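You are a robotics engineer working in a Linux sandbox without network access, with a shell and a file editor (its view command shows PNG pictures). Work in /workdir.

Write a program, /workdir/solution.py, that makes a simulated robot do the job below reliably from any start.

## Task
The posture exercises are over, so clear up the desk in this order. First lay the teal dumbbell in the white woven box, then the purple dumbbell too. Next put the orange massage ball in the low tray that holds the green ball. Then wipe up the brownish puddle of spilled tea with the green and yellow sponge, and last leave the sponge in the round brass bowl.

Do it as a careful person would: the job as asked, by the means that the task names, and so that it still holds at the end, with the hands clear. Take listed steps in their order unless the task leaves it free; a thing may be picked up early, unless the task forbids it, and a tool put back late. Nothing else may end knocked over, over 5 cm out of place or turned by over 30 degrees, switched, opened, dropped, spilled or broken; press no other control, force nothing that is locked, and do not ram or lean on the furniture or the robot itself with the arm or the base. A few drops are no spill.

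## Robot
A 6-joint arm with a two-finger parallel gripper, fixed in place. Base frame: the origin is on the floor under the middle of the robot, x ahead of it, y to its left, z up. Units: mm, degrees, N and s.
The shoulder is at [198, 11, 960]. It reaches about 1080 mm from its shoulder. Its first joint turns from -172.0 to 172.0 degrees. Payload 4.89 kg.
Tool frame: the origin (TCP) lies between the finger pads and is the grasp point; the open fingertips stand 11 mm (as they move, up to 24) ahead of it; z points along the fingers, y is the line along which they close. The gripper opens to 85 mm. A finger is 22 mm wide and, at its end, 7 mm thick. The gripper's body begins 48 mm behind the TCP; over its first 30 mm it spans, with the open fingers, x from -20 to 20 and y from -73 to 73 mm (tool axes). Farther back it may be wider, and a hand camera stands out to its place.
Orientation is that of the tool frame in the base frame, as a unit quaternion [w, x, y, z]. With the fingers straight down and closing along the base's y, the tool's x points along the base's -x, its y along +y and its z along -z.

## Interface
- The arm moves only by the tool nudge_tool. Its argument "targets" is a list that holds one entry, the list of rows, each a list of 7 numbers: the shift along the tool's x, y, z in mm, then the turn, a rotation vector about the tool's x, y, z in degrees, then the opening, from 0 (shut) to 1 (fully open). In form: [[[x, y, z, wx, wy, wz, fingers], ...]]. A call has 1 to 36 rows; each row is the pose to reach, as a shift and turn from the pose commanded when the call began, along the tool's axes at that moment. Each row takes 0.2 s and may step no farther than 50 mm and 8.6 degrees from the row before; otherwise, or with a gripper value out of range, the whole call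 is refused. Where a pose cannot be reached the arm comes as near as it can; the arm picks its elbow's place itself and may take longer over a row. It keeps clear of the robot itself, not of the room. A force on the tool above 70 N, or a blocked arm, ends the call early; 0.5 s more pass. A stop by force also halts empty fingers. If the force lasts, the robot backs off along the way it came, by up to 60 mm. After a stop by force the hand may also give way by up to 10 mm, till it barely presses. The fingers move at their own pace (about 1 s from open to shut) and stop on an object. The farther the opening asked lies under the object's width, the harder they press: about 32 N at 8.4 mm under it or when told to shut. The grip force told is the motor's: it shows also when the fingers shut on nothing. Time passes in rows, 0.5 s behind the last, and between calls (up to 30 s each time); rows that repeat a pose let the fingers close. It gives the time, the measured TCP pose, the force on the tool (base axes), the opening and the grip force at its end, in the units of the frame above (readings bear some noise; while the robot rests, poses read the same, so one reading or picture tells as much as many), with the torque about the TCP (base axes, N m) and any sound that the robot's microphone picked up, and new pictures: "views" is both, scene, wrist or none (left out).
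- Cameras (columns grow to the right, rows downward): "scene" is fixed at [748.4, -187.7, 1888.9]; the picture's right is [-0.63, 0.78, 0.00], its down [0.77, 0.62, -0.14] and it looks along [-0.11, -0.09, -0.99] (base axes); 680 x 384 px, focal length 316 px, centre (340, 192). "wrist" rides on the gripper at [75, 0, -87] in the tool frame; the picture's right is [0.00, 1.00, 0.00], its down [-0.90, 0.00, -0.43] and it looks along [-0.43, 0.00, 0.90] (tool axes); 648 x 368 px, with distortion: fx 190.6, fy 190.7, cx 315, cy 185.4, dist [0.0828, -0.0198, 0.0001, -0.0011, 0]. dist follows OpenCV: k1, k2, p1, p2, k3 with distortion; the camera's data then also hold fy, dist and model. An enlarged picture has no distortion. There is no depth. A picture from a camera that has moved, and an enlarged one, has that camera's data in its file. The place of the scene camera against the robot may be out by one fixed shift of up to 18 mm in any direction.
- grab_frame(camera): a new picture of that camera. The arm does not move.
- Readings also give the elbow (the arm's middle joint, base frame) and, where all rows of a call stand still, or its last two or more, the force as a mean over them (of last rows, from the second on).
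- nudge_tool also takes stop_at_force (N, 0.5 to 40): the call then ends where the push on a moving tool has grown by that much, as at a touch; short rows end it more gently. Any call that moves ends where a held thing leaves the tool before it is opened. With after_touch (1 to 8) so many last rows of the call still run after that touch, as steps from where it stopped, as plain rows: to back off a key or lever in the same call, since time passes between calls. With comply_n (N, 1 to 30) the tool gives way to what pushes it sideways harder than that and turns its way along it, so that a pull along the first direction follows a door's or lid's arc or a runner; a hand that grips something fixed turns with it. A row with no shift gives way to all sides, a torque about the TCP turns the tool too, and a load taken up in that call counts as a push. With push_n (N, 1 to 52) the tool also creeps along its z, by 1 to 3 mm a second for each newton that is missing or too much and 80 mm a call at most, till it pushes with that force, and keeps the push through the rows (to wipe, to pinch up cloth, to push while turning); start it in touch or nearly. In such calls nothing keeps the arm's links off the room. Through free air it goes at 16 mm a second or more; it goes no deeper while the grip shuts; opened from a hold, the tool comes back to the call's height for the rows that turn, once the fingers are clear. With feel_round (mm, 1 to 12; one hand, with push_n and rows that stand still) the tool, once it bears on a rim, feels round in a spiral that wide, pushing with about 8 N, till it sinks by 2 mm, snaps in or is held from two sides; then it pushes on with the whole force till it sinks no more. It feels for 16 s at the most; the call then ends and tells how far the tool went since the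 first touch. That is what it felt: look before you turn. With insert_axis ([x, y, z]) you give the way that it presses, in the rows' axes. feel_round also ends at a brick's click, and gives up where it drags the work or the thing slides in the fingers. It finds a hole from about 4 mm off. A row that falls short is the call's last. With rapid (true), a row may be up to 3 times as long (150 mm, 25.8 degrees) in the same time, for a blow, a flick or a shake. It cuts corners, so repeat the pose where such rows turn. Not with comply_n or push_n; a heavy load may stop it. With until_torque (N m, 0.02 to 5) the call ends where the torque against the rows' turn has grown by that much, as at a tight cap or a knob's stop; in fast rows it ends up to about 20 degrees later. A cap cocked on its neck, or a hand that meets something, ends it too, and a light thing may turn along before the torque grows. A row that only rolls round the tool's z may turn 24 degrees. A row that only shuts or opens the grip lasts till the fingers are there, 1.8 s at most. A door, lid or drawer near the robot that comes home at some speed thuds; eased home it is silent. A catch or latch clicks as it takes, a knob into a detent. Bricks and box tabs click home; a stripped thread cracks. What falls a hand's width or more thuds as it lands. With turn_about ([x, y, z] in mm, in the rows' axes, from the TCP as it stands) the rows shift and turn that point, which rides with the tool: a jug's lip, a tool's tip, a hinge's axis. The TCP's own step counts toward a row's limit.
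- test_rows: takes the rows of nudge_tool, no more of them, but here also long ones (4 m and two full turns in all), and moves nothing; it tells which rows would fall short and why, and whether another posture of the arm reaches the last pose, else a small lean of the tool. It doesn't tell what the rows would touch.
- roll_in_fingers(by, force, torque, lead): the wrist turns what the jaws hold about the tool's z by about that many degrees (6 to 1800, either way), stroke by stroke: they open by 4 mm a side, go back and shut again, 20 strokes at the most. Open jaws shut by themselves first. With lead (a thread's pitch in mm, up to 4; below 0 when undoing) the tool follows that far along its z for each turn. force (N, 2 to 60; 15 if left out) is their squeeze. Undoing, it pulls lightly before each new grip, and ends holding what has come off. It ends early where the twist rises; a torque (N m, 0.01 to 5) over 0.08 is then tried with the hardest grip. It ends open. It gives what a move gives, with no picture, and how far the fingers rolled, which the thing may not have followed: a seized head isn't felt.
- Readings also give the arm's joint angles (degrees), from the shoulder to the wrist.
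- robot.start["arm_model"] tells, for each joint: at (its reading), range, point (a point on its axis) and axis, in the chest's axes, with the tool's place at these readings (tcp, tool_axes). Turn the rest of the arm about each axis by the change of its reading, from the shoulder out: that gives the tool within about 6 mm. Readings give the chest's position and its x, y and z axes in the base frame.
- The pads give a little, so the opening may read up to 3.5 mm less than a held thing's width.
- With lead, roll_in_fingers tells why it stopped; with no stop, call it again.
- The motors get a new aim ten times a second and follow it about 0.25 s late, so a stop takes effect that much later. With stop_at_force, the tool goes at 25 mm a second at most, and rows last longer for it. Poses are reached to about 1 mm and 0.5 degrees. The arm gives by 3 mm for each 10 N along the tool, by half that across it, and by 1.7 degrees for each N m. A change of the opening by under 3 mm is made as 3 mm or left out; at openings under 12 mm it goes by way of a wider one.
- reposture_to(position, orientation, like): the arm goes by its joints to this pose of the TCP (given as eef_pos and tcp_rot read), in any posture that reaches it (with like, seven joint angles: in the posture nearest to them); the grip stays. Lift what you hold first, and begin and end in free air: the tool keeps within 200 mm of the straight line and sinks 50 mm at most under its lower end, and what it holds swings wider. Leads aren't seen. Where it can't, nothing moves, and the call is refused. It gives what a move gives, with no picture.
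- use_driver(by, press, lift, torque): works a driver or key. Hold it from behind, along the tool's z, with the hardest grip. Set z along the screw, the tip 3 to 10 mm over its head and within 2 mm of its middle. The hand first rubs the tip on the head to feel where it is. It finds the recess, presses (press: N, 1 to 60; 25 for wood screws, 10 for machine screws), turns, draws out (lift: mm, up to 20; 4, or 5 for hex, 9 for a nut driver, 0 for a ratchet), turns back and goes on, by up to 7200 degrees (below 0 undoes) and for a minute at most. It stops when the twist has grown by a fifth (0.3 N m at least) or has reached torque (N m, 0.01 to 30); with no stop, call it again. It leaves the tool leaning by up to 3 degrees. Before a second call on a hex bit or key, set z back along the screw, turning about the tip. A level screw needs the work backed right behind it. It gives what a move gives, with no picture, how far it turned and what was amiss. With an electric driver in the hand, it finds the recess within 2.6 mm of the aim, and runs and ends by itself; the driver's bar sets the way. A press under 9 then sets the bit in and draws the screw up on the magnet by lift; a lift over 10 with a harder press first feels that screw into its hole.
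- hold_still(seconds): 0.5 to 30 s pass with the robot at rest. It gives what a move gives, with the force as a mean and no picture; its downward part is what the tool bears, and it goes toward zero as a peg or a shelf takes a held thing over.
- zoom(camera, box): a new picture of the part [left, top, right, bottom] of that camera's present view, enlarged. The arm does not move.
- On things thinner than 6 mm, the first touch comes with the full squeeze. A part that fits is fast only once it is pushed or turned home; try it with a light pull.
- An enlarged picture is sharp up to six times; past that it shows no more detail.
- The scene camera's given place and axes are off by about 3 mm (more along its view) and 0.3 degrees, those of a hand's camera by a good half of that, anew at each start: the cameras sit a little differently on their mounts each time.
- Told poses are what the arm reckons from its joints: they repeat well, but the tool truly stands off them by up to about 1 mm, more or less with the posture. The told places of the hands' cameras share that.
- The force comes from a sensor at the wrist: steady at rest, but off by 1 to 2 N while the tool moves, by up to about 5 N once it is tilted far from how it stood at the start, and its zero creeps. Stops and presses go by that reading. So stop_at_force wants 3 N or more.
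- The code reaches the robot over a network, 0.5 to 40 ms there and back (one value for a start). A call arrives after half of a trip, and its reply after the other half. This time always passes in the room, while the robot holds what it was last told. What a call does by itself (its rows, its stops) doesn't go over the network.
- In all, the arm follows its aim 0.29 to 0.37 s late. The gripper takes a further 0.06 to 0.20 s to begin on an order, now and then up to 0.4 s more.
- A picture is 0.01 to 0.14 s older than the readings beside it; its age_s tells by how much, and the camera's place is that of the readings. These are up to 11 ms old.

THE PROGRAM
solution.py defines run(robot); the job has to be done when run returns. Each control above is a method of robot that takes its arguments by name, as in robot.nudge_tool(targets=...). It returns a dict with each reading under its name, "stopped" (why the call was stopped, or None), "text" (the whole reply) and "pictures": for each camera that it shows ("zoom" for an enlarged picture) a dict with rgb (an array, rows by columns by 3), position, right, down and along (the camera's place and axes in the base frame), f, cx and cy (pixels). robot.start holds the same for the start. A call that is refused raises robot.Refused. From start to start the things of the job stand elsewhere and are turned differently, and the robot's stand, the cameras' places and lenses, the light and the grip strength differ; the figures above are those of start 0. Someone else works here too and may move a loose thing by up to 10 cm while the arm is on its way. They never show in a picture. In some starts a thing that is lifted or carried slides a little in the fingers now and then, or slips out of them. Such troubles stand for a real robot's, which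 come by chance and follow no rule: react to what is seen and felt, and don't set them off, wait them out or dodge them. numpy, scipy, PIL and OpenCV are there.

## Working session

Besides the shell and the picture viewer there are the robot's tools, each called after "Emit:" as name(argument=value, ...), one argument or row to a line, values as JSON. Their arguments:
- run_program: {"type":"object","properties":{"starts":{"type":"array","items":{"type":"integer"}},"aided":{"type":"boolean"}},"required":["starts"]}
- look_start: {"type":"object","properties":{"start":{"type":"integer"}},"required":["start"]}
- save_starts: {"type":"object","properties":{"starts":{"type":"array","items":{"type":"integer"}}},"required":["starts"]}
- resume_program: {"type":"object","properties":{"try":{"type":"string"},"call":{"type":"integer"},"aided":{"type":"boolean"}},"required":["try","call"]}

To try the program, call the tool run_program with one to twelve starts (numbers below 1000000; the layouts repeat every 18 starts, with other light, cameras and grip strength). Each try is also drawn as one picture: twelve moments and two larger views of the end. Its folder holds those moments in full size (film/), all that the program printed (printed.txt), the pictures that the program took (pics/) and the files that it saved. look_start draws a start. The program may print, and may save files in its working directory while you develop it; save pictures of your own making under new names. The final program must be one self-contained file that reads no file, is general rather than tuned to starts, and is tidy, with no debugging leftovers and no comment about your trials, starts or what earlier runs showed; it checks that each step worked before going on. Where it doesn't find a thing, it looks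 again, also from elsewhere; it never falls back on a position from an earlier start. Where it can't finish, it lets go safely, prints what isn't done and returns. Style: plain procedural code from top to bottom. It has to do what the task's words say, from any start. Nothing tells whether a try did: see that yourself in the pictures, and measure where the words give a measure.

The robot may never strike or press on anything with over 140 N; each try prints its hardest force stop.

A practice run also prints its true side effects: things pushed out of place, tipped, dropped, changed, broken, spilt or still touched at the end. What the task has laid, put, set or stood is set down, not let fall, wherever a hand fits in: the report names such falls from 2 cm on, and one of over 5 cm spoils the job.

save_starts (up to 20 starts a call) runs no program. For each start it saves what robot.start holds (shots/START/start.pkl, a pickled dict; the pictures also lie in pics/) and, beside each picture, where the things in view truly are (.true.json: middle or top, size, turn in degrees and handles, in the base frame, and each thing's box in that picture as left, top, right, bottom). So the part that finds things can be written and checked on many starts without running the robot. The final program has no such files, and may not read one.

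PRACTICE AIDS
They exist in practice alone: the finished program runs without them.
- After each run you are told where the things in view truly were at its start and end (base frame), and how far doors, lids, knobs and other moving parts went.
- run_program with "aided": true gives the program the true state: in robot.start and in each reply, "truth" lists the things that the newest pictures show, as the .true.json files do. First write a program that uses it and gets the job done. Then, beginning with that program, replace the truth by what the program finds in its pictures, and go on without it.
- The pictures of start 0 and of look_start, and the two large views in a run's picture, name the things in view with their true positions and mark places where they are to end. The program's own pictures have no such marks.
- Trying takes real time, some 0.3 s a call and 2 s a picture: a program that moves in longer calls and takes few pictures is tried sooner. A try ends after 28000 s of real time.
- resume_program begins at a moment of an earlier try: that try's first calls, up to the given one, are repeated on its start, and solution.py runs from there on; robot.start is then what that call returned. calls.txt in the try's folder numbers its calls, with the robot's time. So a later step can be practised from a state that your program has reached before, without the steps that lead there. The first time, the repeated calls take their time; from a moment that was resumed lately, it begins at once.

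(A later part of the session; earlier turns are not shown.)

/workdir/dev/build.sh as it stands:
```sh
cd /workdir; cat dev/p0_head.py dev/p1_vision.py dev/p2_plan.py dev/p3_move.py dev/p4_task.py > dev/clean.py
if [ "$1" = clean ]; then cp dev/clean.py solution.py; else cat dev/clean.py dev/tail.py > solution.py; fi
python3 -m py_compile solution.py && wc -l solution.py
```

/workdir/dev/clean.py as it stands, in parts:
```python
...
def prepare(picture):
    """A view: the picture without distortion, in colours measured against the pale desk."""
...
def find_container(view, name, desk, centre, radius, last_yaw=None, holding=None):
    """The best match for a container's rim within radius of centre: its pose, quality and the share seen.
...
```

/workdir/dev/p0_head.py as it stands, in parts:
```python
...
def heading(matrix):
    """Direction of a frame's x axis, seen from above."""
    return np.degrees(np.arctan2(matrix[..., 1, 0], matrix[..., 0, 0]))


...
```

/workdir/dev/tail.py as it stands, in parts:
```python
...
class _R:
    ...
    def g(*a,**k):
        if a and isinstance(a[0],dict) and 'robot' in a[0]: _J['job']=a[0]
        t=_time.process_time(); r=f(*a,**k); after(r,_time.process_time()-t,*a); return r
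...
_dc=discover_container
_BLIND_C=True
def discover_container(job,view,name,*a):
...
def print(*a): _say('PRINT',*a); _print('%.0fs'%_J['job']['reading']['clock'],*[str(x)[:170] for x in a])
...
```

```bash
cd /workdir && sed -i 's/^_BLIND_C=True/_BLIND_C=False/' dev/tail.py && sh dev/build.sh clean && awk 'length>120{print FILENAME": "FNR": "length}' solution.py; python3 -m pyflakes solution.py 2>&1 | head; python3 - <<'E'
import ast,re,collections
s=open('/workdir/solution.py').read(); t=ast.parse(s)
names=[n.name for n in t.body if isinstance(n,ast.FunctionDef)]+[x.id for n in t.body if isinstance(n,ast.Assign) for x in n.targets]
print([n for n in names if len(re.findall(r'\b'+n+r'\b',s))<2])
for f in ast.walk(t):
    if isinstance(f,ast.FunctionDef):
        loads={n.id for n in ast.walk(f) if isinstance(n,ast.Name) and isinstance(n.ctx,ast.Load)}
        st={n.id for n in ast.walk(f) if isinstance(n,ast.Name) and isinstance(n.ctx,ast.Store)}|{a.arg for a in f.args.args}
        u=st-loads-{'_'}
        if u: print(f.name,u)
print(re.findall(r'.*(?:truth|open\(|pickle|start \d|trial).*',s))
E
sed -n 1,55p solution.py; grep -n "def discover_container" -A 90 solution.py | sed -n 1,115p
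```

```text
1463 solution.py
python3.13: No module named pyflakes
[]
[]
"""Clear the desk: both dumbbells into the box, the ball into the tray, wipe up the tea, the sponge into the bowl.

The scene camera finds the things roughly and the hand camera measures them just before each grasp and
each set-down. Lengths are in mm and angles in degrees. A pose is a pair (position, rotation matrix).
"""
import itertools

import cv2
import numpy as np
from scipy.optimize import least_squares, minimize
from scipy.spatial.transform import Rotation

UP = np.array([0.0, 0.0, 1.0])
TOOL_DOWN = np.diag([-1.0, 1.0, -1.0])
USUAL_DESK_HEIGHT = 715.0
CLUTTER_HEIGHT = 60.0       # low things of no concern to the job reach this high over the desk
FULL_GAP = 85.0
APPROACH = 130.0            # the hand measures a thing from this far before the grasp
RELEASE_BACK_OFF = 28.0
SPONGE_SQUEEZE = 37.0       # the opening at which the sponge is held
SPONGE_SAG = 6.0            # how far the pinched sponge is pushed out of the fingers
WIPING_FORCE = 6.0
LANE_WIDTH = 60.0
HOPELESS = 150.0            # a plan that costs more would run into something

# Loose things: size along their own x, y and z, colours (hue from, hue to, least saturation), the width that
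# the fingers grip, and how far the middle lies above what the thing rests on.
LOOSE = {
    "teal dumbbell": dict(shape="dumbbell", size=(187, 74, 65), colours=[(158, 194, 0.22), (165, 188, 0.17)],
                          width=29, rest=32.5),
    "purple dumbbell": dict(shape="dumbbell", size=(168, 58, 52), colours=[(252, 296, 0.19), (236, 253, 0.3)],
                            width=29, rest=26),
    "orange ball": dict(shape="ball", size=(63, 63, 63), colours=[(6, 29, 0.42), (8, 22, 0.36)], width=61, rest=31.5),
    "green ball": dict(shape="ball", size=(63, 63, 63), colours=[(90, 145, 0.22)], width=61, rest=31.5),
    "sponge": dict(shape="sponge", size=(90, 60, 32), colours=[(90, 150, 0.22), (108, 140, 0.13), (43, 91, 0.3)],
                   width=60, rest=16),
}
LOOK_ALIKE = {"sponge": "green ball", "green ball": "sponge"}
HANDLE_LENGTH = 98.0

# Containers: half length, half width and corner radius of the rim's middle line, the wall's thickness, and
# the heights over the desk of the rim and of the level on which a thing comes to rest.
CONTAINERS = {
    "box": dict(half=(145, 115), corner=24, wall=10, rim=135, floor=8.5, least_match=0.45),
    "tray": dict(half=(87.3, 52.3), corner=7, wall=5.5, rim=29, floor=6, least_match=0.5),
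    "bowl": dict(half=(81, 81), corner=81, wall=2, rim=65, floor=16, least_match=0.45),
}
CHANCE_MATCH = 0.25         # a line that is no rim may look this much like one

# A container is taken as newly found when its rim's match beyond chance, times the share in view, exceeds this.
# The scene camera picks the best place on the whole desk; a view of the hand camera may not show it at all.
SCENE_PROOF = 0.13
SEARCH_PROOF = {"box": 0.3, "tray": 0.25, "bowl": 0.19}


994:def discover_container(job, view, name, near, radius, least_proof):
995-    """Look for a container whose place is not known. The tray is the one that holds the green ball."""
996-    holding = job["things"]["green ball"][0] if name == "tray" else None
997-    found = find_container(view, name, job["desk"], near, radius, holding=holding)
998-    if found and (found["quality"] - CHANCE_MATCH) * found["share"] > least_proof:
999-        job["things"][name] = found["pose"]
1000-
1001-
1002-def locate_container(job, view, name, centre, axes):
1003-    """Update a container's pose from a view of where it stood; tells whether it was seen well."""
1004-    if view["position"][2] < job["desk"] + CONTAINERS[name]["rim"] + 45:
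1005-        return False
1006-    found = find_container(view, name, job["desk"], centre, 125, heading(axes))
1007-    if found["quality"] < CONTAINERS[name]["least_match"] or found["share"] < 0.35:
1008-        return False
1009-    job["things"][name] = found["pose"]
1010-    return True
1011-
1012-
1013-def follow_container(job, view, name):
1014-    """Look for a container round its last place; returns how far it has moved, or None if it isn't seen well."""
1015-    centre, axes = job["things"][name]
1016-    if not locate_container(job, view, name, centre, axes):
1017-        return None
1018-    change = job["things"][name][0] - centre
1019-    if np.linalg.norm(change) > 15:
1020-        for other, (position, rotation) in job["things"].items():
1021-            if other in LOOSE and rim_offset(name, (position - centre) @ axes) < -8:
1022-                job["things"][other] = (position + change, rotation)
1023-    return np.linalg.norm(change)
1024-
1025-
1026-def follow_others(job, view, wanted=None):
1027-    """Follow up the loose things near the hand camera. They may be partly hidden, so only plain news counts."""
1028-    for name, before in list(job["things"].items()):
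1029-        if name in LOOSE and name != wanted and np.linalg.norm(before[0][:2] - view["position"][:2]) < 330:
1030-            found = match_loose(job, view, name, before[0], 150)
1031-            if found and found["share"] > 0.6:
1032-                moved = np.linalg.norm(found["pose"][0] - before[0]) > 15
1033-                if found["quality"] > (0.75 if moved else 0.9):
1034-                    job["things"][name] = found["pose"]
1035-
1036-
1037-def follow_loose(job, view, name):
1038-    """Look for a loose thing round its last place, and at those near it; tells whether it was seen well."""
1039-    follow_others(job, view, name)
1040-    return locate_loose(job, view, name, job["things"][name][0], 150)
1041-
1042-
1043-def desk_middle(job):
1044-    return job["arm"]["base"] + [650, -150, 0]
1045-
1046-
1047-def look_from_above(job, place, height):
1048-    """A view from the hand camera, held as nearly over a place as the arm can; what is held stays over the desk."""
1049-    place = np.append(place[:2], job["desk"] + height)
1050-    rotation = turn("z", np.arange(0, 360, 15)) @ facing_outward(job, place)
1051-    position = place - rotation[..., 0] * (105 if job["held"] else 75)
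1052-    spare, _, last = posture(job, position, rotation)
1053-    cost = 0.1 * np.maximum(-spare, 0) + np.where(np.abs(last) > 160, np.inf, 0)
1054-    if job["held"]:
1055-        cost += detour(job, position, rotation) + 0.05 * np.maximum(110 - room_to_edge(job["edges"], position), 0)
1056-    else:
1057-        cost += 0.01 * np.abs(last)
1058-    travel(job, (within_reach(job, position[cost.argmin()], rotation[cost.argmin()]), rotation[cost.argmin()]))
1059-    return wrist_view(job)
1060-
1061-
1062-def lies_in(job, name, container):
1063-    return name in job["things"] and container_of(job, job["things"][name][0]) == container
1064-
1065-
1066-def survey(job):
1067-    """Find everything anew with the scene camera; what was put away but isn't seen so gets a closer look."""
1068-    park(job)
1069-    job["scene"] = view = scene_view(job)
1070-    job["things"] = {}
1071-    for name in ("box", "bowl"):
1072-        if name not in job["doubted"]:
1073-            discover_container(job, view, name, desk_middle(job), 750, SCENE_PROOF)
1074-    for name in LOOSE:
1075-        locate_loose(job, view, name, desk_middle(job), 750)
1076-    if "green ball" in job["things"] and "tray" not in job["doubted"]:
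1077-        green = job["things"]["green ball"][0]
1078-        discover_container(job, scene_view(job, green, 190), "tray", green, 80, SCENE_PROOF)
1079-    for name, (container, centre, axes) in job["laid"].items():
1080-        if not lies_in(job, name, container):
1081-            view = look_from_above(job, centre, CONTAINERS[container]["rim"] + 160)
1082-            locate_container(job, view, container, centre, axes)
1083-            locate_loose(job, view, name, centre, 150)
1084-
```

Emit:
run_program(
  starts=[2016,2017,2018,2019,2020,2021,2022,2023,2024,2025,2026,2027],
)

```text
start 2016: the program ran to its end; ended at 265 s after 141 calls; force stops 0; side effects: none; picture: runs/029_start2016/film.png
truly, at the start (base frame, mm): dumbbell middle [673.0, -210.0, 748.0], turned 10.0 degrees; woven box middle [669.0, -585.0, 782.0], turned -86.0 degrees; dumbbell middle [702.0, -370.0, 741.0], turned -9.0 degrees; massage ball middle [776.0, -96.0, 746.0], turned 72.0 degrees; ball tray top [905.0, -188.0, 721.0], turned -85.0 degrees; sponge middle [636.0, -99.0, 731.0]; medium metal bowl middle [859.0, 85.0, 748.0], turned 33.0 degrees
truly, at the end (base frame, mm): dumbbell middle [666.0, -533.0, 756.0], turned 4.0 degrees; woven box middle [669.0, -585.0, 782.0], turned -86.0 degrees; dumbbell middle [671.0, -630.0, 749.0], turned -10.0 degrees; massage ball middle [899.0, -152.0, 752.0], turned 137.0 degrees; ball tray top [905.0, -188.0, 721.0], turned -85.0 degrees; sponge middle [859.0, 86.0, 747.0]; medium metal bowl middle [859.0, 85.0, 748.0], turned 33.0 degrees
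truly, parts that move: timer dial turns from 0 (shut) to 270 (open) degrees: 0 at the start, 0 to 0 on the way, 0 at the end; start key slides from 0 (shut) to 2 (open) mm: -0 at the start, -0 to -0 on the way, -0 at the end
Done.

start 2017: the program ran to its end; ended at 283 s after 142 calls; force stops 0; side effects: none; picture: runs/029_start2017/film.png
truly, at the start (base frame, mm): dumbbell middle [667.0, -224.0, 748.0], turned -172.0 degrees; woven box middle [720.0, -600.0, 782.0], turned -90.0 degrees; dumbbell middle [750.0, -369.0, 741.0], turned 3.0 degrees; massage ball middle [801.0, -68.0, 746.0], turned -56.0 degrees; ball tray top [922.0, -198.0, 721.0], turned -89.0 degrees; sponge middle [645.0, -87.0, 731.0]; medium metal bowl middle [982.0, 89.0, 748.0], turned -2.0 degrees
truly, at the end (base frame, mm): dumbbell middle [719.0, -549.0, 756.0], turned -1.0 degrees; woven box middle [720.0, -600.0, 782.0], turned -90.0 degrees; dumbbell middle [714.0, -638.0, 749.0], turned -1.0 degrees; massage ball middle [920.0, -162.0, 752.0], turned -16.0 degrees; ball tray top [922.0, -198.0, 721.0], turned -89.0 degrees; sponge middle [982.0, 89.0, 746.0]; medium metal bowl middle [982.0, 89.0, 748.0], turned -2.0 degrees
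truly, parts that move: timer dial turns from 0 (shut) to 270 (open) degrees: 0 at the start, 0 to 0 on the way, 0 at the end; start key slides from 0 (shut) to 2 (open) mm: -0 at the start, -0 to -0 on the way, -0 at the end
Done.

start 2018: the program ran to its end; ended at 272 s after 145 calls; force stops 0; side effects: none; picture: runs/029_start2018/film.png
truly, at the start (base frame, mm): dumbbell middle [623.0, -209.0, 748.0], turned -12.0 degrees; woven box middle [670.0, -550.0, 782.0], turned -90.0 degrees; dumbbell middle [660.0, -320.0, 741.0], turned 0.0 degrees; massage ball middle [781.0, -73.0, 746.0], turned 84.0 degrees; ball tray top [910.0, -127.0, 721.0], turned 94.0 degrees; sponge middle [631.0, -73.0, 731.0]; medium metal bowl middle [837.0, 117.0, 748.0], turned 177.0 degrees
truly, at the end (base frame, mm): dumbbell middle [671.0, -498.0, 756.0], turned 0.0 degrees; woven box middle [670.0, -550.0, 782.0], turned -90.0 degrees; dumbbell middle [678.0, -588.0, 749.0], turned 1.0 degrees; massage ball middle [910.0, -160.0, 752.0], turned 138.0 degrees; ball tray top [910.0, -127.0, 721.0], turned 94.0 degrees; sponge middle [839.0, 116.0, 746.0]; medium metal bowl middle [837.0, 117.0, 748.0], turned 177.0 degrees
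truly, parts that move: timer dial turns from 0 (shut) to 270 (open) degrees: 0 at the start, 0 to 0 on the way, 0 at the end; start key slides from 0 (shut) to 2 (open) mm: -0 at the start, -0 to -0 on the way, -0 at the end
Done.

start 2019: the program ran to its end; ended at 266 s after 141 calls; force stops 0; side effects: none; picture: runs/029_start2019/film.png
truly, at the start (base frame, mm): dumbbell middle [660.0, -200.0, 748.0], turned 0.0 degrees; woven box middle [670.0, -550.0, 782.0], turned -90.0 degrees; dumbbell middle [635.0, -311.0, 741.0], turned 163.0 degrees; massage ball middle [723.0, 1.0, 746.0], turned 108.0 degrees; ball tray top [910.0, -120.0, 721.0], turned -90.0 degrees; sponge middle [647.0, -107.0, 731.0]; medium metal bowl middle [804.0, 153.0, 748.0], turned 88.0 degrees
truly, at the end (base frame, mm): dumbbell middle [671.0, -501.0, 756.0], turned 0.0 degrees; woven box middle [670.0, -550.0, 782.0], turned -90.0 degrees; dumbbell middle [677.0, -593.0, 749.0], turned -179.0 degrees; massage ball middle [909.0, -87.0, 752.0], turned 159.0 degrees; ball tray top [910.0, -120.0, 721.0], turned -90.0 degrees; sponge middle [804.0, 152.0, 746.0]; medium metal bowl middle [804.0, 153.0, 748.0], turned 88.0 degrees
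truly, parts that move: timer dial turns from 0 (shut) to 270 (open) degrees: 0 at the start, 0 to 0 on the way, 0 at the end; start key slides from 0 (shut) to 2 (open) mm: -0 at the start, -0 to -0 on the way, -0 at the end
Done.

start 2020: the program ran to its end; ended at 266 s after 140 calls; force stops 0; side effects: none; picture: runs/029_start2020/film.png
truly, at the start (base frame, mm): dumbbell middle [675.0, -153.0, 748.0], turned 170.0 degrees; woven box middle [666.0, -485.0, 782.0], turned 85.0 degrees; dumbbell middle [632.0, -270.0, 741.0], turned -174.0 degrees; massage ball middle [750.0, 25.0, 746.0], turned 46.0 degrees; ball tray top [910.0, -70.0, 721.0], turned -90.0 degrees; sponge middle [579.0, -15.0, 731.0]; medium metal bowl middle [891.0, 204.0, 748.0], turned 127.0 degrees
truly, at the end (base frame, mm): dumbbell middle [670.0, -433.0, 756.0], turned 175.0 degrees; woven box middle [666.0, -485.0, 782.0], turned 85.0 degrees; dumbbell middle [670.0, -509.0, 749.0], turned 176.0 degrees; massage ball middle [909.0, -34.0, 752.0], turned -4.0 degrees; ball tray top [910.0, -70.0, 721.0], turned -90.0 degrees; sponge middle [891.0, 205.0, 746.0]; medium metal bowl middle [891.0, 204.0, 748.0], turned 127.0 degrees
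truly, parts that move: timer dial turns from 0 (shut) to 270 (open) degrees: 0 at the start, 0 to 0 on the way, 0 at the end; start key slides from 0 (shut) to 2 (open) mm: -0 at the start, -0 to -0 on the way, -0 at the end
Done.

start 2021: the program ran to its end; ended at 298 s after 156 calls; force stops 0; side effects: none; picture: runs/029_start2021/film.png
truly, at the start (base frame, mm): dumbbell middle [665.0, -173.0, 748.0], turned 173.0 degrees; woven box middle [620.0, -550.0, 782.0], turned -90.0 degrees; dumbbell middle [647.0, -306.0, 741.0], turned -6.0 degrees; massage ball middle [702.0, 19.0, 746.0], turned 102.0 degrees; ball tray top [860.0, -120.0, 721.0], turned -90.0 degrees; sponge middle [574.0, -38.0, 731.0]; medium metal bowl middle [866.0, 187.0, 748.0], turned -2.0 degrees
truly, at the end (base frame, mm): dumbbell middle [621.0, -498.0, 756.0], turned 180.0 degrees; woven box middle [620.0, -550.0, 782.0], turned -90.0 degrees; dumbbell middle [628.0, -578.0, 749.0], turned 0.0 degrees; massage ball middle [858.0, -82.0, 752.0], turned 55.0 degrees; ball tray top [860.0, -120.0, 721.0], turned -90.0 degrees; sponge middle [868.0, 184.0, 746.0]; medium metal bowl middle [866.0, 187.0, 748.0], turned -2.0 degrees
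truly, parts that move: timer dial turns from 0 (shut) to 270 (open) degrees: 0 at the start, 0 to 0 on the way, 0 at the end; start key slides from 0 (shut) to 2 (open) mm: -0 at the start, -0 to -0 on the way, -0 at the end
lay the purple dumbbell in the box: stopped in row 6: the held thing left the tool; the commanded pose is now the measured one
While drawing back: stopped in row 3: the held thing left the tool; the commanded pose is now the measured one
Done.

start 2022: the program ran to its end; ended at 277 s after 144 calls; force stops 0; side effects: none; picture: runs/029_start2022/film.png
truly, at the start (base frame, mm): dumbbell middle [610.0, -200.0, 748.0], turned 0.0 degrees; woven box middle [620.0, -550.0, 782.0], turned -90.0 degrees; dumbbell middle [610.0, -320.0, 741.0], turned 0.0 degrees; massage ball middle [649.0, -116.0, 746.0], turned 96.0 degrees; ball tray top [839.0, -144.0, 721.0], turned 89.0 degrees; sponge middle [555.0, -13.0, 731.0]; medium metal bowl middle [809.0, 164.0, 748.0], turned 16.0 degrees
truly, at the end (base frame, mm): dumbbell middle [619.0, -498.0, 756.0], turned 0.0 degrees; woven box middle [620.0, -550.0, 782.0], turned -90.0 degrees; dumbbell middle [627.0, -588.0, 749.0], turned 0.0 degrees; massage ball middle [837.0, -179.0, 752.0], turned 152.0 degrees; ball tray top [839.0, -144.0, 721.0], turned 89.0 degrees; sponge middle [811.0, 162.0, 746.0]; medium metal bowl middle [809.0, 164.0, 748.0], turned 16.0 degrees
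truly, parts that move: timer dial turns from 0 (shut) to 270 (open) degrees: 0 at the start, 0 to 0 on the way, 0 at the end; start key slides from 0 (shut) to 2 (open) mm: -0 at the start, -0 to -0 on the way, -0 at the end
Done.

start 2023: the program ran to its end; ended at 266 s after 138 calls; force stops 0; side effects: none; picture: runs/029_start2023/film.png
truly, at the start (base frame, mm): dumbbell middle [699.0, -211.0, 748.0], turned 168.0 degrees; woven box middle [670.0, -550.0, 782.0], turned -90.0 degrees; dumbbell middle [660.0, -320.0, 741.0], turned 0.0 degrees; massage ball middle [777.0, -103.0, 746.0], turned 100.0 degrees; ball tray top [902.0, -74.0, 721.0], turned 94.0 degrees; sponge middle [650.0, -26.0, 731.0]; medium metal bowl middle [925.0, 170.0, 748.0], turned 107.0 degrees
truly, at the end (base frame, mm): dumbbell middle [670.0, -500.0, 756.0], turned 180.0 degrees; woven box middle [670.0, -550.0, 782.0], turned -90.0 degrees; dumbbell middle [678.0, -590.0, 749.0], turned 0.0 degrees; massage ball middle [903.0, -109.0, 752.0], turned 77.0 degrees; ball tray top [902.0, -74.0, 721.0], turned 94.0 degrees; sponge middle [927.0, 168.0, 746.0]; medium metal bowl middle [925.0, 170.0, 748.0], turned 107.0 degrees
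truly, parts that move: timer dial turns from 0 (shut) to 270 (open) degrees: 0 at the start, 0 to 0 on the way, 0 at the end; start key slides from 0 (shut) to 2 (open) mm: -0 at the start, -0 to -0 on the way, -0 at the end
Done.

start 2024: the program ran to its end; ended at 275 s after 140 calls; force stops 0; side effects: none; picture: runs/029_start2024/film.png
truly, at the start (base frame, mm): dumbbell middle [665.0, -223.0, 748.0], turned 169.0 degrees; woven box middle [670.0, -550.0, 782.0], turned -90.0 degrees; dumbbell middle [725.0, -331.0, 741.0], turned 175.0 degrees; massage ball middle [766.0, 7.0, 746.0], turned -108.0 degrees; ball tray top [910.0, -120.0, 721.0], turned -90.0 degrees; sponge middle [651.0, -61.0, 731.0]; medium metal bowl middle [1010.0, 148.0, 748.0], turned -102.0 degrees
truly, at the end (base frame, mm): dumbbell middle [671.0, -499.0, 756.0], turned 179.0 degrees; woven box middle [670.0, -550.0, 782.0], turned -90.0 degrees; dumbbell middle [668.0, -600.0, 749.0], turned 164.0 degrees; massage ball middle [909.0, -84.0, 752.0], turned -146.0 degrees; ball tray top [910.0, -120.0, 721.0], turned -90.0 degrees; sponge middle [1013.0, 146.0, 746.0]; medium metal bowl middle [1010.0, 148.0, 748.0], turned -102.0 degrees
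truly, parts that move: timer dial turns from 0 (shut) to 270 (open) degrees: 0 at the start, 0 to 0 on the way, 0 at the end; start key slides from 0 (shut) to 2 (open) mm: -0 at the start, -0 to -0 on the way, -0 at the end
Done.

start 2025: the program ran to its end; ended at 266 s after 148 calls; force stops 0; side effects: none; picture: runs/029_start2025/film.png
truly, at the start (base frame, mm): dumbbell middle [694.0, -173.0, 748.0], turned 174.0 degrees; woven box middle [670.0, -550.0, 782.0], turned -90.0 degrees; dumbbell middle [660.0, -320.0, 741.0], turned 0.0 degrees; massage ball middle [737.0, -34.0, 746.0], turned -126.0 degrees; ball tray top [910.0, -120.0, 721.0], turned -90.0 degrees; sponge middle [577.0, -48.0, 731.0]; medium metal bowl middle [879.0, 156.0, 748.0], turned 55.0 degrees
truly, at the end (base frame, mm): dumbbell middle [670.0, -498.0, 756.0], turned 180.0 degrees; woven box middle [670.0, -550.0, 782.0], turned -90.0 degrees; dumbbell middle [678.0, -588.0, 749.0], turned 1.0 degrees; massage ball middle [910.0, -85.0, 752.0], turned -160.0 degrees; ball tray top [910.0, -120.0, 721.0], turned -90.0 degrees; sponge middle [881.0, 155.0, 746.0]; medium metal bowl middle [879.0, 156.0, 748.0], turned 55.0 degrees
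truly, parts that move: timer dial turns from 0 (shut) to 270 (open) degrees: 0 at the start, 0 to 0 on the way, 0 at the end; start key slides from 0 (shut) to 2 (open) mm: -0 at the start, -0 to -0 on the way, -0 at the end
Done.

start 2026: the program ran to its end; ended at 630 s after 325 calls; force stops 0; side effects: dumbbell on the floor; dumbbell was dropped, not set down; picture: runs/029_start2026/film.png
truly, at the start (base frame, mm): dumbbell middle [660.0, -250.0, 748.0], turned 0.0 degrees; woven box middle [675.0, -726.0, 782.0], turned 89.0 degrees; dumbbell middle [683.0, -353.0, 741.0], turned 9.0 degrees; massage ball middle [698.0, -82.0, 746.0], turned 94.0 degrees; ball tray top [887.0, -188.0, 721.0], turned 111.0 degrees; sponge middle [587.0, -94.0, 731.0]; medium metal bowl middle [864.0, 75.0, 748.0], turned 1.0 degrees
truly, at the end (base frame, mm): dumbbell middle [339.0, -481.0, 33.0], turned 54.0 degrees; woven box middle [668.0, -749.0, 782.0], turned 91.0 degrees; dumbbell middle [658.0, -699.0, 749.0], turned -179.0 degrees; massage ball middle [898.0, -219.0, 752.0], turned -122.0 degrees; ball tray top [887.0, -188.0, 721.0], turned 111.0 degrees; sponge middle [864.0, 76.0, 747.0]; medium metal bowl middle [864.0, 75.0, 748.0], turned 1.0 degrees
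truly, parts that move: timer dial turns from 0 (shut) to 270 (open) degrees: 0 at the start, 0 to 0 on the way, 0 at the end; start key slides from 0 (shut) to 2 (open) mm: -0 at the start, -0 to -0 on the way, -0 at the end
lay the teal dumbbell in the box: stopped in row 10: the held thing left the tool; the commanded pose is now the measured one
lay the teal dumbbell in the box: the teal dumbbell is nowhere to be seen
lay the teal dumbbell in the box: the teal dumbbell is nowhere to be seen
lay the teal dumbbell in the box: the teal dumbbell is nowhere to be seen
lay the teal dumbbell in the box: the teal dumbbell is nowhere to be seen
lay the teal dumbbell in the box: the teal dumbbell is nowhere to be seen
lay the teal dumbbell in the box: the teal dumbbell is nowhere to be seen
lay the teal dumbbell in the box: the teal dumbbell is nowhere to be seen
lay the teal dumbbell in the box: the teal dumbbell is nowhere to be seen
Not done: lay the teal dumbbell in the box

start 2027: the program ran to its end; ended at 333 s after 176 calls; force stops 0; side effects: none; picture: runs/029_start2027/film.png
truly, at the start (base frame, mm): dumbbell middle [660.0, -200.0, 748.0], turned 0.0 degrees; woven box middle [670.0, -550.0, 782.0], turned -90.0 degrees; dumbbell middle [631.0, -317.0, 741.0], turned -25.0 degrees; massage ball middle [750.0, -70.0, 746.0], turned -90.0 degrees; ball tray top [882.0, -54.0, 721.0], turned -111.0 degrees; sponge middle [650.0, -40.0, 731.0]; medium metal bowl middle [841.0, 169.0, 748.0], turned 10.0 degrees
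truly, at the end (base frame, mm): dumbbell middle [674.0, -496.0, 756.0], turned 1.0 degrees; woven box middle [670.0, -550.0, 782.0], turned -90.0 degrees; dumbbell middle [678.0, -597.0, 749.0], turned -14.0 degrees; massage ball middle [896.0, -19.0, 752.0], turned -144.0 degrees; ball tray top [882.0, -54.0, 721.0], turned -112.0 degrees; sponge middle [842.0, 170.0, 746.0]; medium metal bowl middle [841.0, 169.0, 748.0], turned 10.0 degrees; start key middle [857.0, -395.0, 751.0], slid to -0.0 (shut 0.0, open 2.0); face cloth middle [961.0, -671.0, 718.0], its own corners [[806.0, -513.0, 718.0], [803.0, -815.0, 718.0], [1107.0, -823.0, 718.0], [1109.0, -521.0, 718.0]], 100% lying open; hourglass middle [985.0, -455.0, 777.0], turned -90.0 degrees; stretch timer middle [870.0, -350.0, 733.0], turned -90.0 degrees
truly, parts that move: timer dial turns from 0 (shut) to 270 (open) degrees: 0 at the start, 0 to 0 on the way, 0 at the end; start key slides from 0 (shut) to 2 (open) mm: -0 at the start, -0 to -0 on the way, -0 at the end
lay the teal dumbbell in the box: the box is not where it was
Done.
```

View /workdir/runs/029_start2026/film.png

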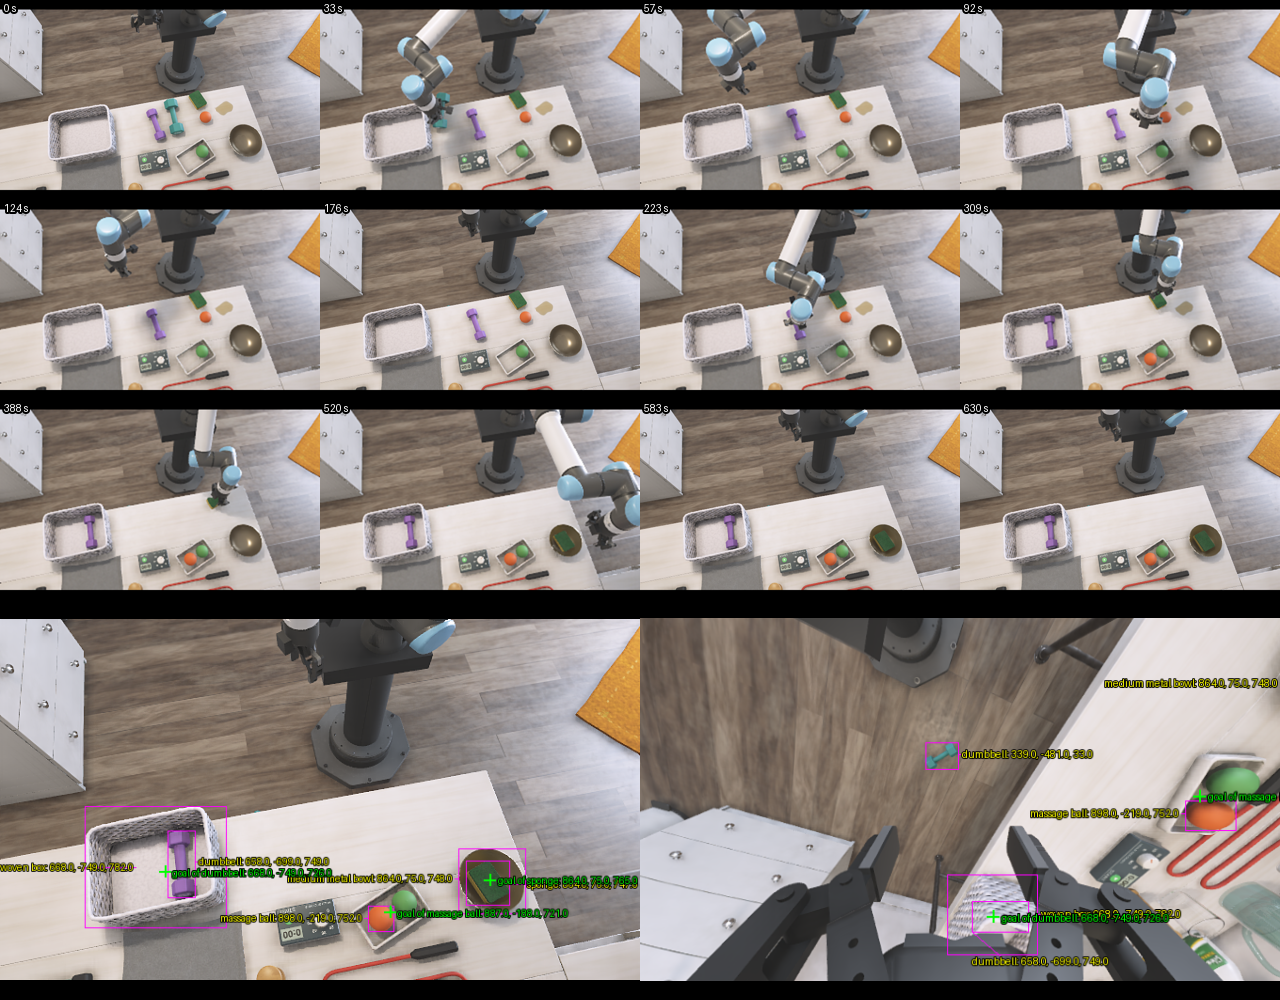

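```bash
cd /workdir && head -30 runs/029_start2026/calls.txt | cut -c1-260; ls runs/029_start2026 runs/029_start2026/pics | head -40; echo; head -45 runs/029_start2027/calls.txt | cut -c1-200; echo; sed -n 28,50p runs/029_start2021/calls.txt | cut -c1-220
```

```text
1 3.5 s nudge_tool
2 3.5 s grab_frame
3 5.1 s zoom
4 9.8 s nudge_tool
5 9.8 s grab_frame
6 13.2 s nudge_tool
7 13.2 s grab_frame
8 15.7 s nudge_tool
9 15.7 s grab_frame
10 19.4 s nudge_tool
11 19.4 s grab_frame
12 21.8 s nudge_tool
13 23.6 s nudge_tool
14 25.3 s nudge_tool
15 26.9 s nudge_tool
16 30.2 s nudge_tool
17 32.6 s nudge_tool
18 35.2 s hold_still
19 36.2 s nudge_tool
20 40.3 s nudge_tool
21 40.3 s grab_frame
22 41.9 s zoom
23 46.7 s nudge_tool
24 46.7 s grab_frame
25 50.4 s nudge_tool
26 50.4 s grab_frame
27 56.7 s nudge_tool
28 56.7 s grab_frame
29 60.9 s nudge_tool
30 60.9 s grab_frame
runs/029_start2026:
calls.txt
film
film.png
pics
printed.txt
solution.py

runs/029_start2026/pics:
000_scene.json
000_scene.png
000_wrist.json
000_wrist.png
002_scene.json
002_scene.png
003_zoom.json
003_zoom.png
006_wrist.json
006_wrist.png
008_wrist.json
008_wrist.png
011_wrist.json
011_wrist.png
013_wrist.json
013_wrist.png
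027_scene.json
027_scene.png
028_zoom.json
028_zoom.png
031_wrist.json
031_wrist.png
033_wrist.json
033_wrist.png
036_wrist.json
036_wrist.png
038_wrist.json
038_wrist.png
041_wrist.json
041_wrist.png
043_wrist.json

1 5.0 s nudge_tool
2 5.0 s grab_frame
3 6.7 s zoom
4 11.4 s nudge_tool
5 11.4 s grab_frame
6 14.3 s nudge_tool
7 14.3 s grab_frame
8 16.9 s nudge_tool
9 16.9 s grab_frame
10 20.4 s nudge_tool
11 20.4 s grab_frame
12 22.6 s nudge_tool
13 24.4 s nudge_tool
14 26.0 s nudge_tool
15 27.5 s nudge_tool
16 31.5 s nudge_tool
17 31.6 s grab_frame
18 33.3 s nudge_tool
19 33.3 s grab_frame
20 35.1 s nudge_tool
21 35.1 s grab_frame
22 37.8 s hold_still
23 38.8 s nudge_tool
24 42.1 s nudge_tool
25 48.0 s nudge_tool
26 50.8 s nudge_tool
27 52.6 s nudge_tool
28 54.4 s nudge_tool
29 56.6 s nudge_tool
30 60.3 s nudge_tool
31 60.4 s grab_frame
32 60.7 s zoom
33 65.4 s nudge_tool
34 65.4 s grab_frame
35 69.2 s nudge_tool
36 69.2 s grab_frame
37 75.7 s nudge_tool
38 75.7 s grab_frame
39 80.8 s nudge_tool
40 80.8 s grab_frame
41 83.2 s nudge_tool
42 83.3 s grab_frame
43 86.9 s nudge_tool
44 86.9 s grab_frame
45 89.2 s nudge_tool

28 53.9 s grab_frame
29 57.7 s nudge_tool
30 57.7 s grab_frame
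31 60.0 s nudge_tool
32 62.0 s nudge_tool
33 64.5 s hold_still
34 65.4 s nudge_tool
35 67.9 s hold_still
36 70.4 s nudge_tool
37 73.9 s nudge_tool
38 74.0 s grab_frame
39 75.8 s zoom
40 80.4 s nudge_tool
41 80.4 s grab_frame
42 82.9 s nudge_tool
43 83.0 s grab_frame
44 86.5 s nudge_tool
45 86.5 s grab_frame
46 88.9 s nudge_tool
47 90.8 s nudge_tool
48 92.5 s nudge_tool
49 94.2 s nudge_tool
50 97.3 s nudge_tool
```

```bash
cd /workdir && ls runs/029_start2026/film; cat > dev/t_box2.py <<'E'
import sys,glob,json,cv2,numpy as np
sys.path.insert(0,'dev'); import clean as C
from PIL import Image
np.set_printoptions(precision=1,suppress=True)
def load(p):
    j=json.load(open(p[:-4]+'.json')); j['rgb']=np.array(Image.open(p).convert('RGB')); return j
for s,t in ((2026,(675,-726)),(2027,(670,-550))):
    for p in sorted(glob.glob(f'runs/029_start{s}/pics/*_scene.png'))[1:3]:
        v=C.prepare(load(p)); f=C.find_container(v,'box',715,np.array([850,-140,960.]),750); g=C.find_container(v,'box',715,np.array([*t,715.]),40)
        print(p,'best',f['pose'][0],C.heading(f['pose'][1]).round(),'q %.2f s %.2f'%(f['quality'],f['share']),'| near true',g['pose'][0],C.heading(g['pose'][1]).round(),'q %.2f'%g['quality'])
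E
python3 dev/t_box2.py
```

```text
00_0s.png
01_33s.png
02_57s.png
03_92s.png
04_124s.png
05_176s.png
06_223s.png
07_309s.png
08_388s.png
09_520s.png
10_583s.png
11_630s.png
runs/029_start2026/pics/002_scene.png best [ 682.5 -714.9  715. ] 90.0 q 0.68 s 1.00 | near true [ 682.5 -714.8  715. ] 89.0 q 0.68
runs/029_start2026/pics/027_scene.png best [ 675.1 -736.8  715. ] 91.0 q 0.63 s 1.00 | near true [ 675.1 -737.   715. ] 91.0 q 0.64
runs/029_start2027/pics/002_scene.png best [ 672.5 -547.5  715. ] 90.0 q 0.71 s 1.00 | near true [ 672.5 -547.5  715. ] 90.0 q 0.71
runs/029_start2027/pics/039_scene.png best [ 672.5 -547.5  715. ] 90.0 q 0.71 s 1.00 | near true [ 672.5 -547.5  715. ] 90.0 q 0.71
```

```bash
cd /workdir && python3 - <<'E'
import cv2,numpy as np,glob,json
a=cv2.imread('runs/029_start2026/film/01_33s.png'); print(a.shape)
P=sorted(glob.glob('runs/029_start2027/pics/*_wrist.png')); print([p[-13:] for p in P[:12]])
ims=[cv2.imread(p) for p in P[5:8]]+[cv2.imread('runs/029_start2026/pics/013_wrist.png')]
for p in P[5:8]: print(p,json.load(open(p[:-4]+'.json'))['position'])
h,w=a.shape[:2]
cv2.imwrite('dev/t2.png',cv2.resize(a[int(h*.2):,int(w*.05):int(w*.7)],None,fx=2.2*640/w,fy=2.2*640/w,interpolation=cv2.INTER_CUBIC))
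cv2.imwrite('dev/t.png',np.vstack([np.hstack(ims[:2]),np.hstack(ims[2:])]))
E
```

```text
(400, 640, 3)
['000_wrist.png', '006_wrist.png', '008_wrist.png', '011_wrist.png', '013_wrist.png', '021_wrist.png', '023_wrist.png', '025_wrist.png', '043_wrist.png', '045_wrist.png', '048_wrist.png', '051_wrist.png']
runs/029_start2027/pics/021_wrist.png [609.9, -490.1, 1016.5]
runs/029_start2027/pics/023_wrist.png [609.8, -490.8, 1076.2]
runs/029_start2027/pics/025_wrist.png [610.0, -491.0, 1136.6]
```

View /workdir/dev/t2.png

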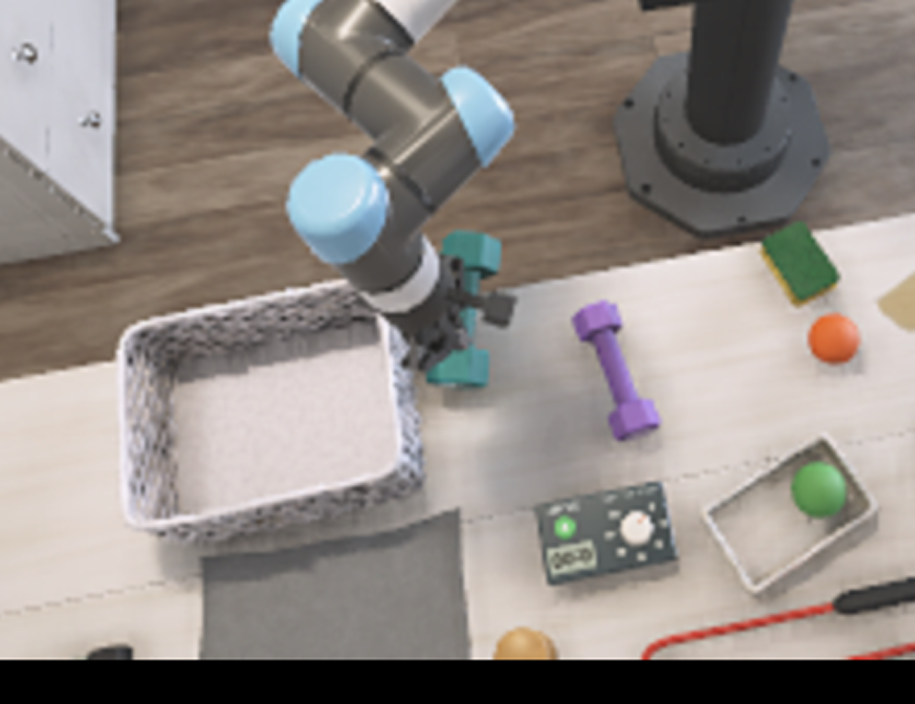

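View /workdir/dev/t.png

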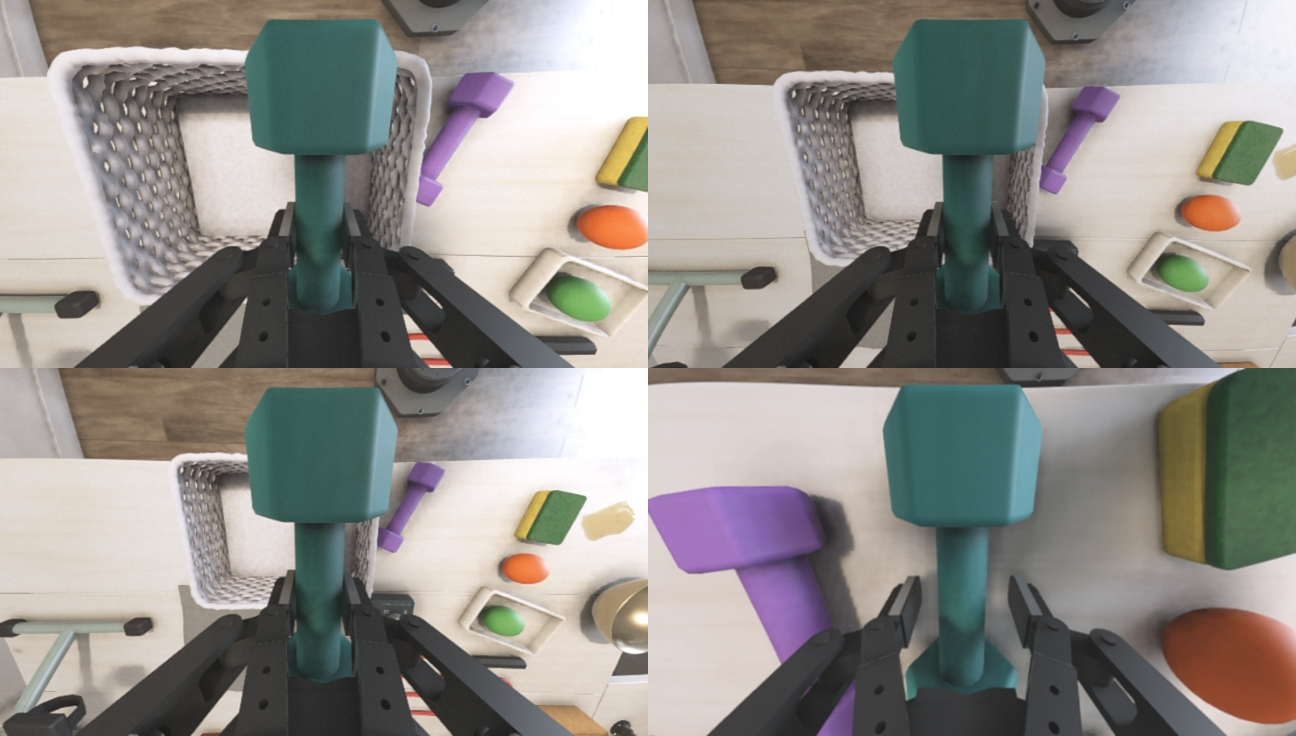

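```bash
cd /workdir && cp solution.py dev/final_v2.py && sh dev/build.sh
```

```text
1573 solution.py
```

Emit:
run_program(
  starts=[2027,2026,2021],
  aided=true,
)

```text
start 2027: the program ran to its end; ended at 321 s after 171 calls; force stops 0; side effects: none; picture: runs/030_start2027/film.png
truly, at the start (base frame, mm): dumbbell middle [660.0, -200.0, 748.0], turned 0.0 degrees; woven box middle [670.0, -550.0, 782.0], turned -90.0 degrees; dumbbell middle [631.0, -317.0, 741.0], turned -25.0 degrees; massage ball middle [750.0, -70.0, 746.0], turned -90.0 degrees; ball tray top [882.0, -54.0, 721.0], turned -111.0 degrees; sponge middle [650.0, -40.0, 731.0]; medium metal bowl middle [841.0, 169.0, 748.0], turned 10.0 degrees
truly, at the end (base frame, mm): dumbbell middle [659.0, -496.0, 756.0], turned 2.0 degrees; woven box middle [668.0, -551.0, 782.0], turned -90.0 degrees; dumbbell middle [676.0, -598.0, 749.0], turned -14.0 degrees; massage ball middle [895.0, -19.0, 752.0], turned -142.0 degrees; ball tray top [882.0, -54.0, 721.0], turned -112.0 degrees; sponge middle [844.0, 169.0, 747.0]; medium metal bowl middle [841.0, 169.0, 748.0], turned 10.0 degrees; ball tray middle [882.0, -54.0, 730.0], turned -112.0 degrees; resistance tube grip middle [998.0, -54.0, 728.0], turned -90.0 degrees; massage ball middle [867.0, -91.0, 752.0], turned -112.0 degrees; yoga block middle [1245.0, 125.0, 827.0], turned -4.0 degrees; yoga block middle [1250.0, 130.0, 752.0], turned 0.0 degrees; resistance tube grip middle [1178.0, -54.0, 728.0], turned -90.0 degrees; foam roller middle [1290.0, -40.0, 865.0], turned -90.0 degrees
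truly, parts that move: timer dial turns from 0 (shut) to 270 (open) degrees: 0 at the start, 0 to 0 on the way, 0 at the end; start key slides from 0 (shut) to 2 (open) mm: -0 at the start, -0 to -0 on the way, -0 at the end
239s leave the sponge in the bowl: the bowl is not where it was
321s Done.

start 2026: the program ran to its end; ended at 531 s after 248 calls; force stops 0; side effects: dumbbell was dropped, not set down; dumbbell was let fall 13 cm into its place; picture: runs/030_start2026/film.png
truly, at the start (base frame, mm): dumbbell middle [660.0, -250.0, 748.0], turned 0.0 degrees; woven box middle [675.0, -726.0, 782.0], turned 89.0 degrees; dumbbell middle [683.0, -353.0, 741.0], turned 9.0 degrees; massage ball middle [698.0, -82.0, 746.0], turned 94.0 degrees; ball tray top [887.0, -188.0, 721.0], turned 111.0 degrees; sponge middle [587.0, -94.0, 731.0]; medium metal bowl middle [864.0, 75.0, 748.0], turned 1.0 degrees
truly, at the end (base frame, mm): dumbbell middle [675.0, -676.0, 756.0], turned 179.0 degrees; woven box middle [674.0, -726.0, 782.0], turned 89.0 degrees; dumbbell middle [697.0, -547.0, 741.0], turned -1.0 degrees; massage ball middle [902.0, -224.0, 752.0], turned 27.0 degrees; ball tray top [887.0, -188.0, 721.0], turned 111.0 degrees; sponge middle [866.0, 73.0, 746.0]; medium metal bowl middle [864.0, 75.0, 748.0], turned 1.0 degrees
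truly, parts that move: timer dial turns from 0 (shut) to 270 (open) degrees: 0 at the start, 0 to 0 on the way, 0 at the end; start key slides from 0 (shut) to 2 (open) mm: -0 at the start, -0 to -0 on the way, -0 at the end
78s lay the purple dumbbell in the box: stopped in row 4: the held thing left the tool; the commanded pose is now the measured one
99s lay the purple dumbbell in the box: there is no room or reach to grasp the purple dumbbell
130s lay the purple dumbbell in the box: there is no room or reach to grasp the purple dumbbell
171s lay the purple dumbbell in the box: there is no room or reach to grasp the purple dumbbell
212s lay the purple dumbbell in the box: there is no room or reach to grasp the purple dumbbell
407s lay the purple dumbbell in the box: there is no room or reach to grasp the purple dumbbell
448s lay the purple dumbbell in the box: there is no room or reach to grasp the purple dumbbell
489s lay the purple dumbbell in the box: there is no room or reach to grasp the purple dumbbell
520s lay the purple dumbbell in the box: there is no room or reach to grasp the purple dumbbell
529s Not done: lay the purple dumbbell in the box

start 2021: the program ran to its end; ended at 274 s after 146 calls; force stops 0; side effects: none; picture: runs/030_start2021/film.png
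truly, at the start (base frame, mm): dumbbell middle [665.0, -173.0, 748.0], turned 173.0 degrees; woven box middle [620.0, -550.0, 782.0], turned -90.0 degrees; dumbbell middle [647.0, -306.0, 741.0], turned -6.0 degrees; massage ball middle [702.0, 19.0, 746.0], turned 102.0 degrees; ball tray top [860.0, -120.0, 721.0], turned -90.0 degrees; sponge middle [574.0, -38.0, 731.0]; medium metal bowl middle [866.0, 187.0, 748.0], turned -2.0 degrees
truly, at the end (base frame, mm): dumbbell middle [620.0, -498.0, 756.0], turned 180.0 degrees; woven box middle [620.0, -550.0, 782.0], turned -90.0 degrees; dumbbell middle [628.0, -578.0, 749.0], turned -1.0 degrees; massage ball middle [860.0, -83.0, 752.0], turned 60.0 degrees; ball tray top [860.0, -120.0, 721.0], turned -90.0 degrees; sponge middle [865.0, 186.0, 746.0]; medium metal bowl middle [866.0, 187.0, 748.0], turned -2.0 degrees
truly, parts that move: timer dial turns from 0 (shut) to 270 (open) degrees: 0 at the start, 0 to 0 on the way, 0 at the end; start key slides from 0 (shut) to 2 (open) mm: -0 at the start, -0 to -0 on the way, -0 at the end
272s Done.
```

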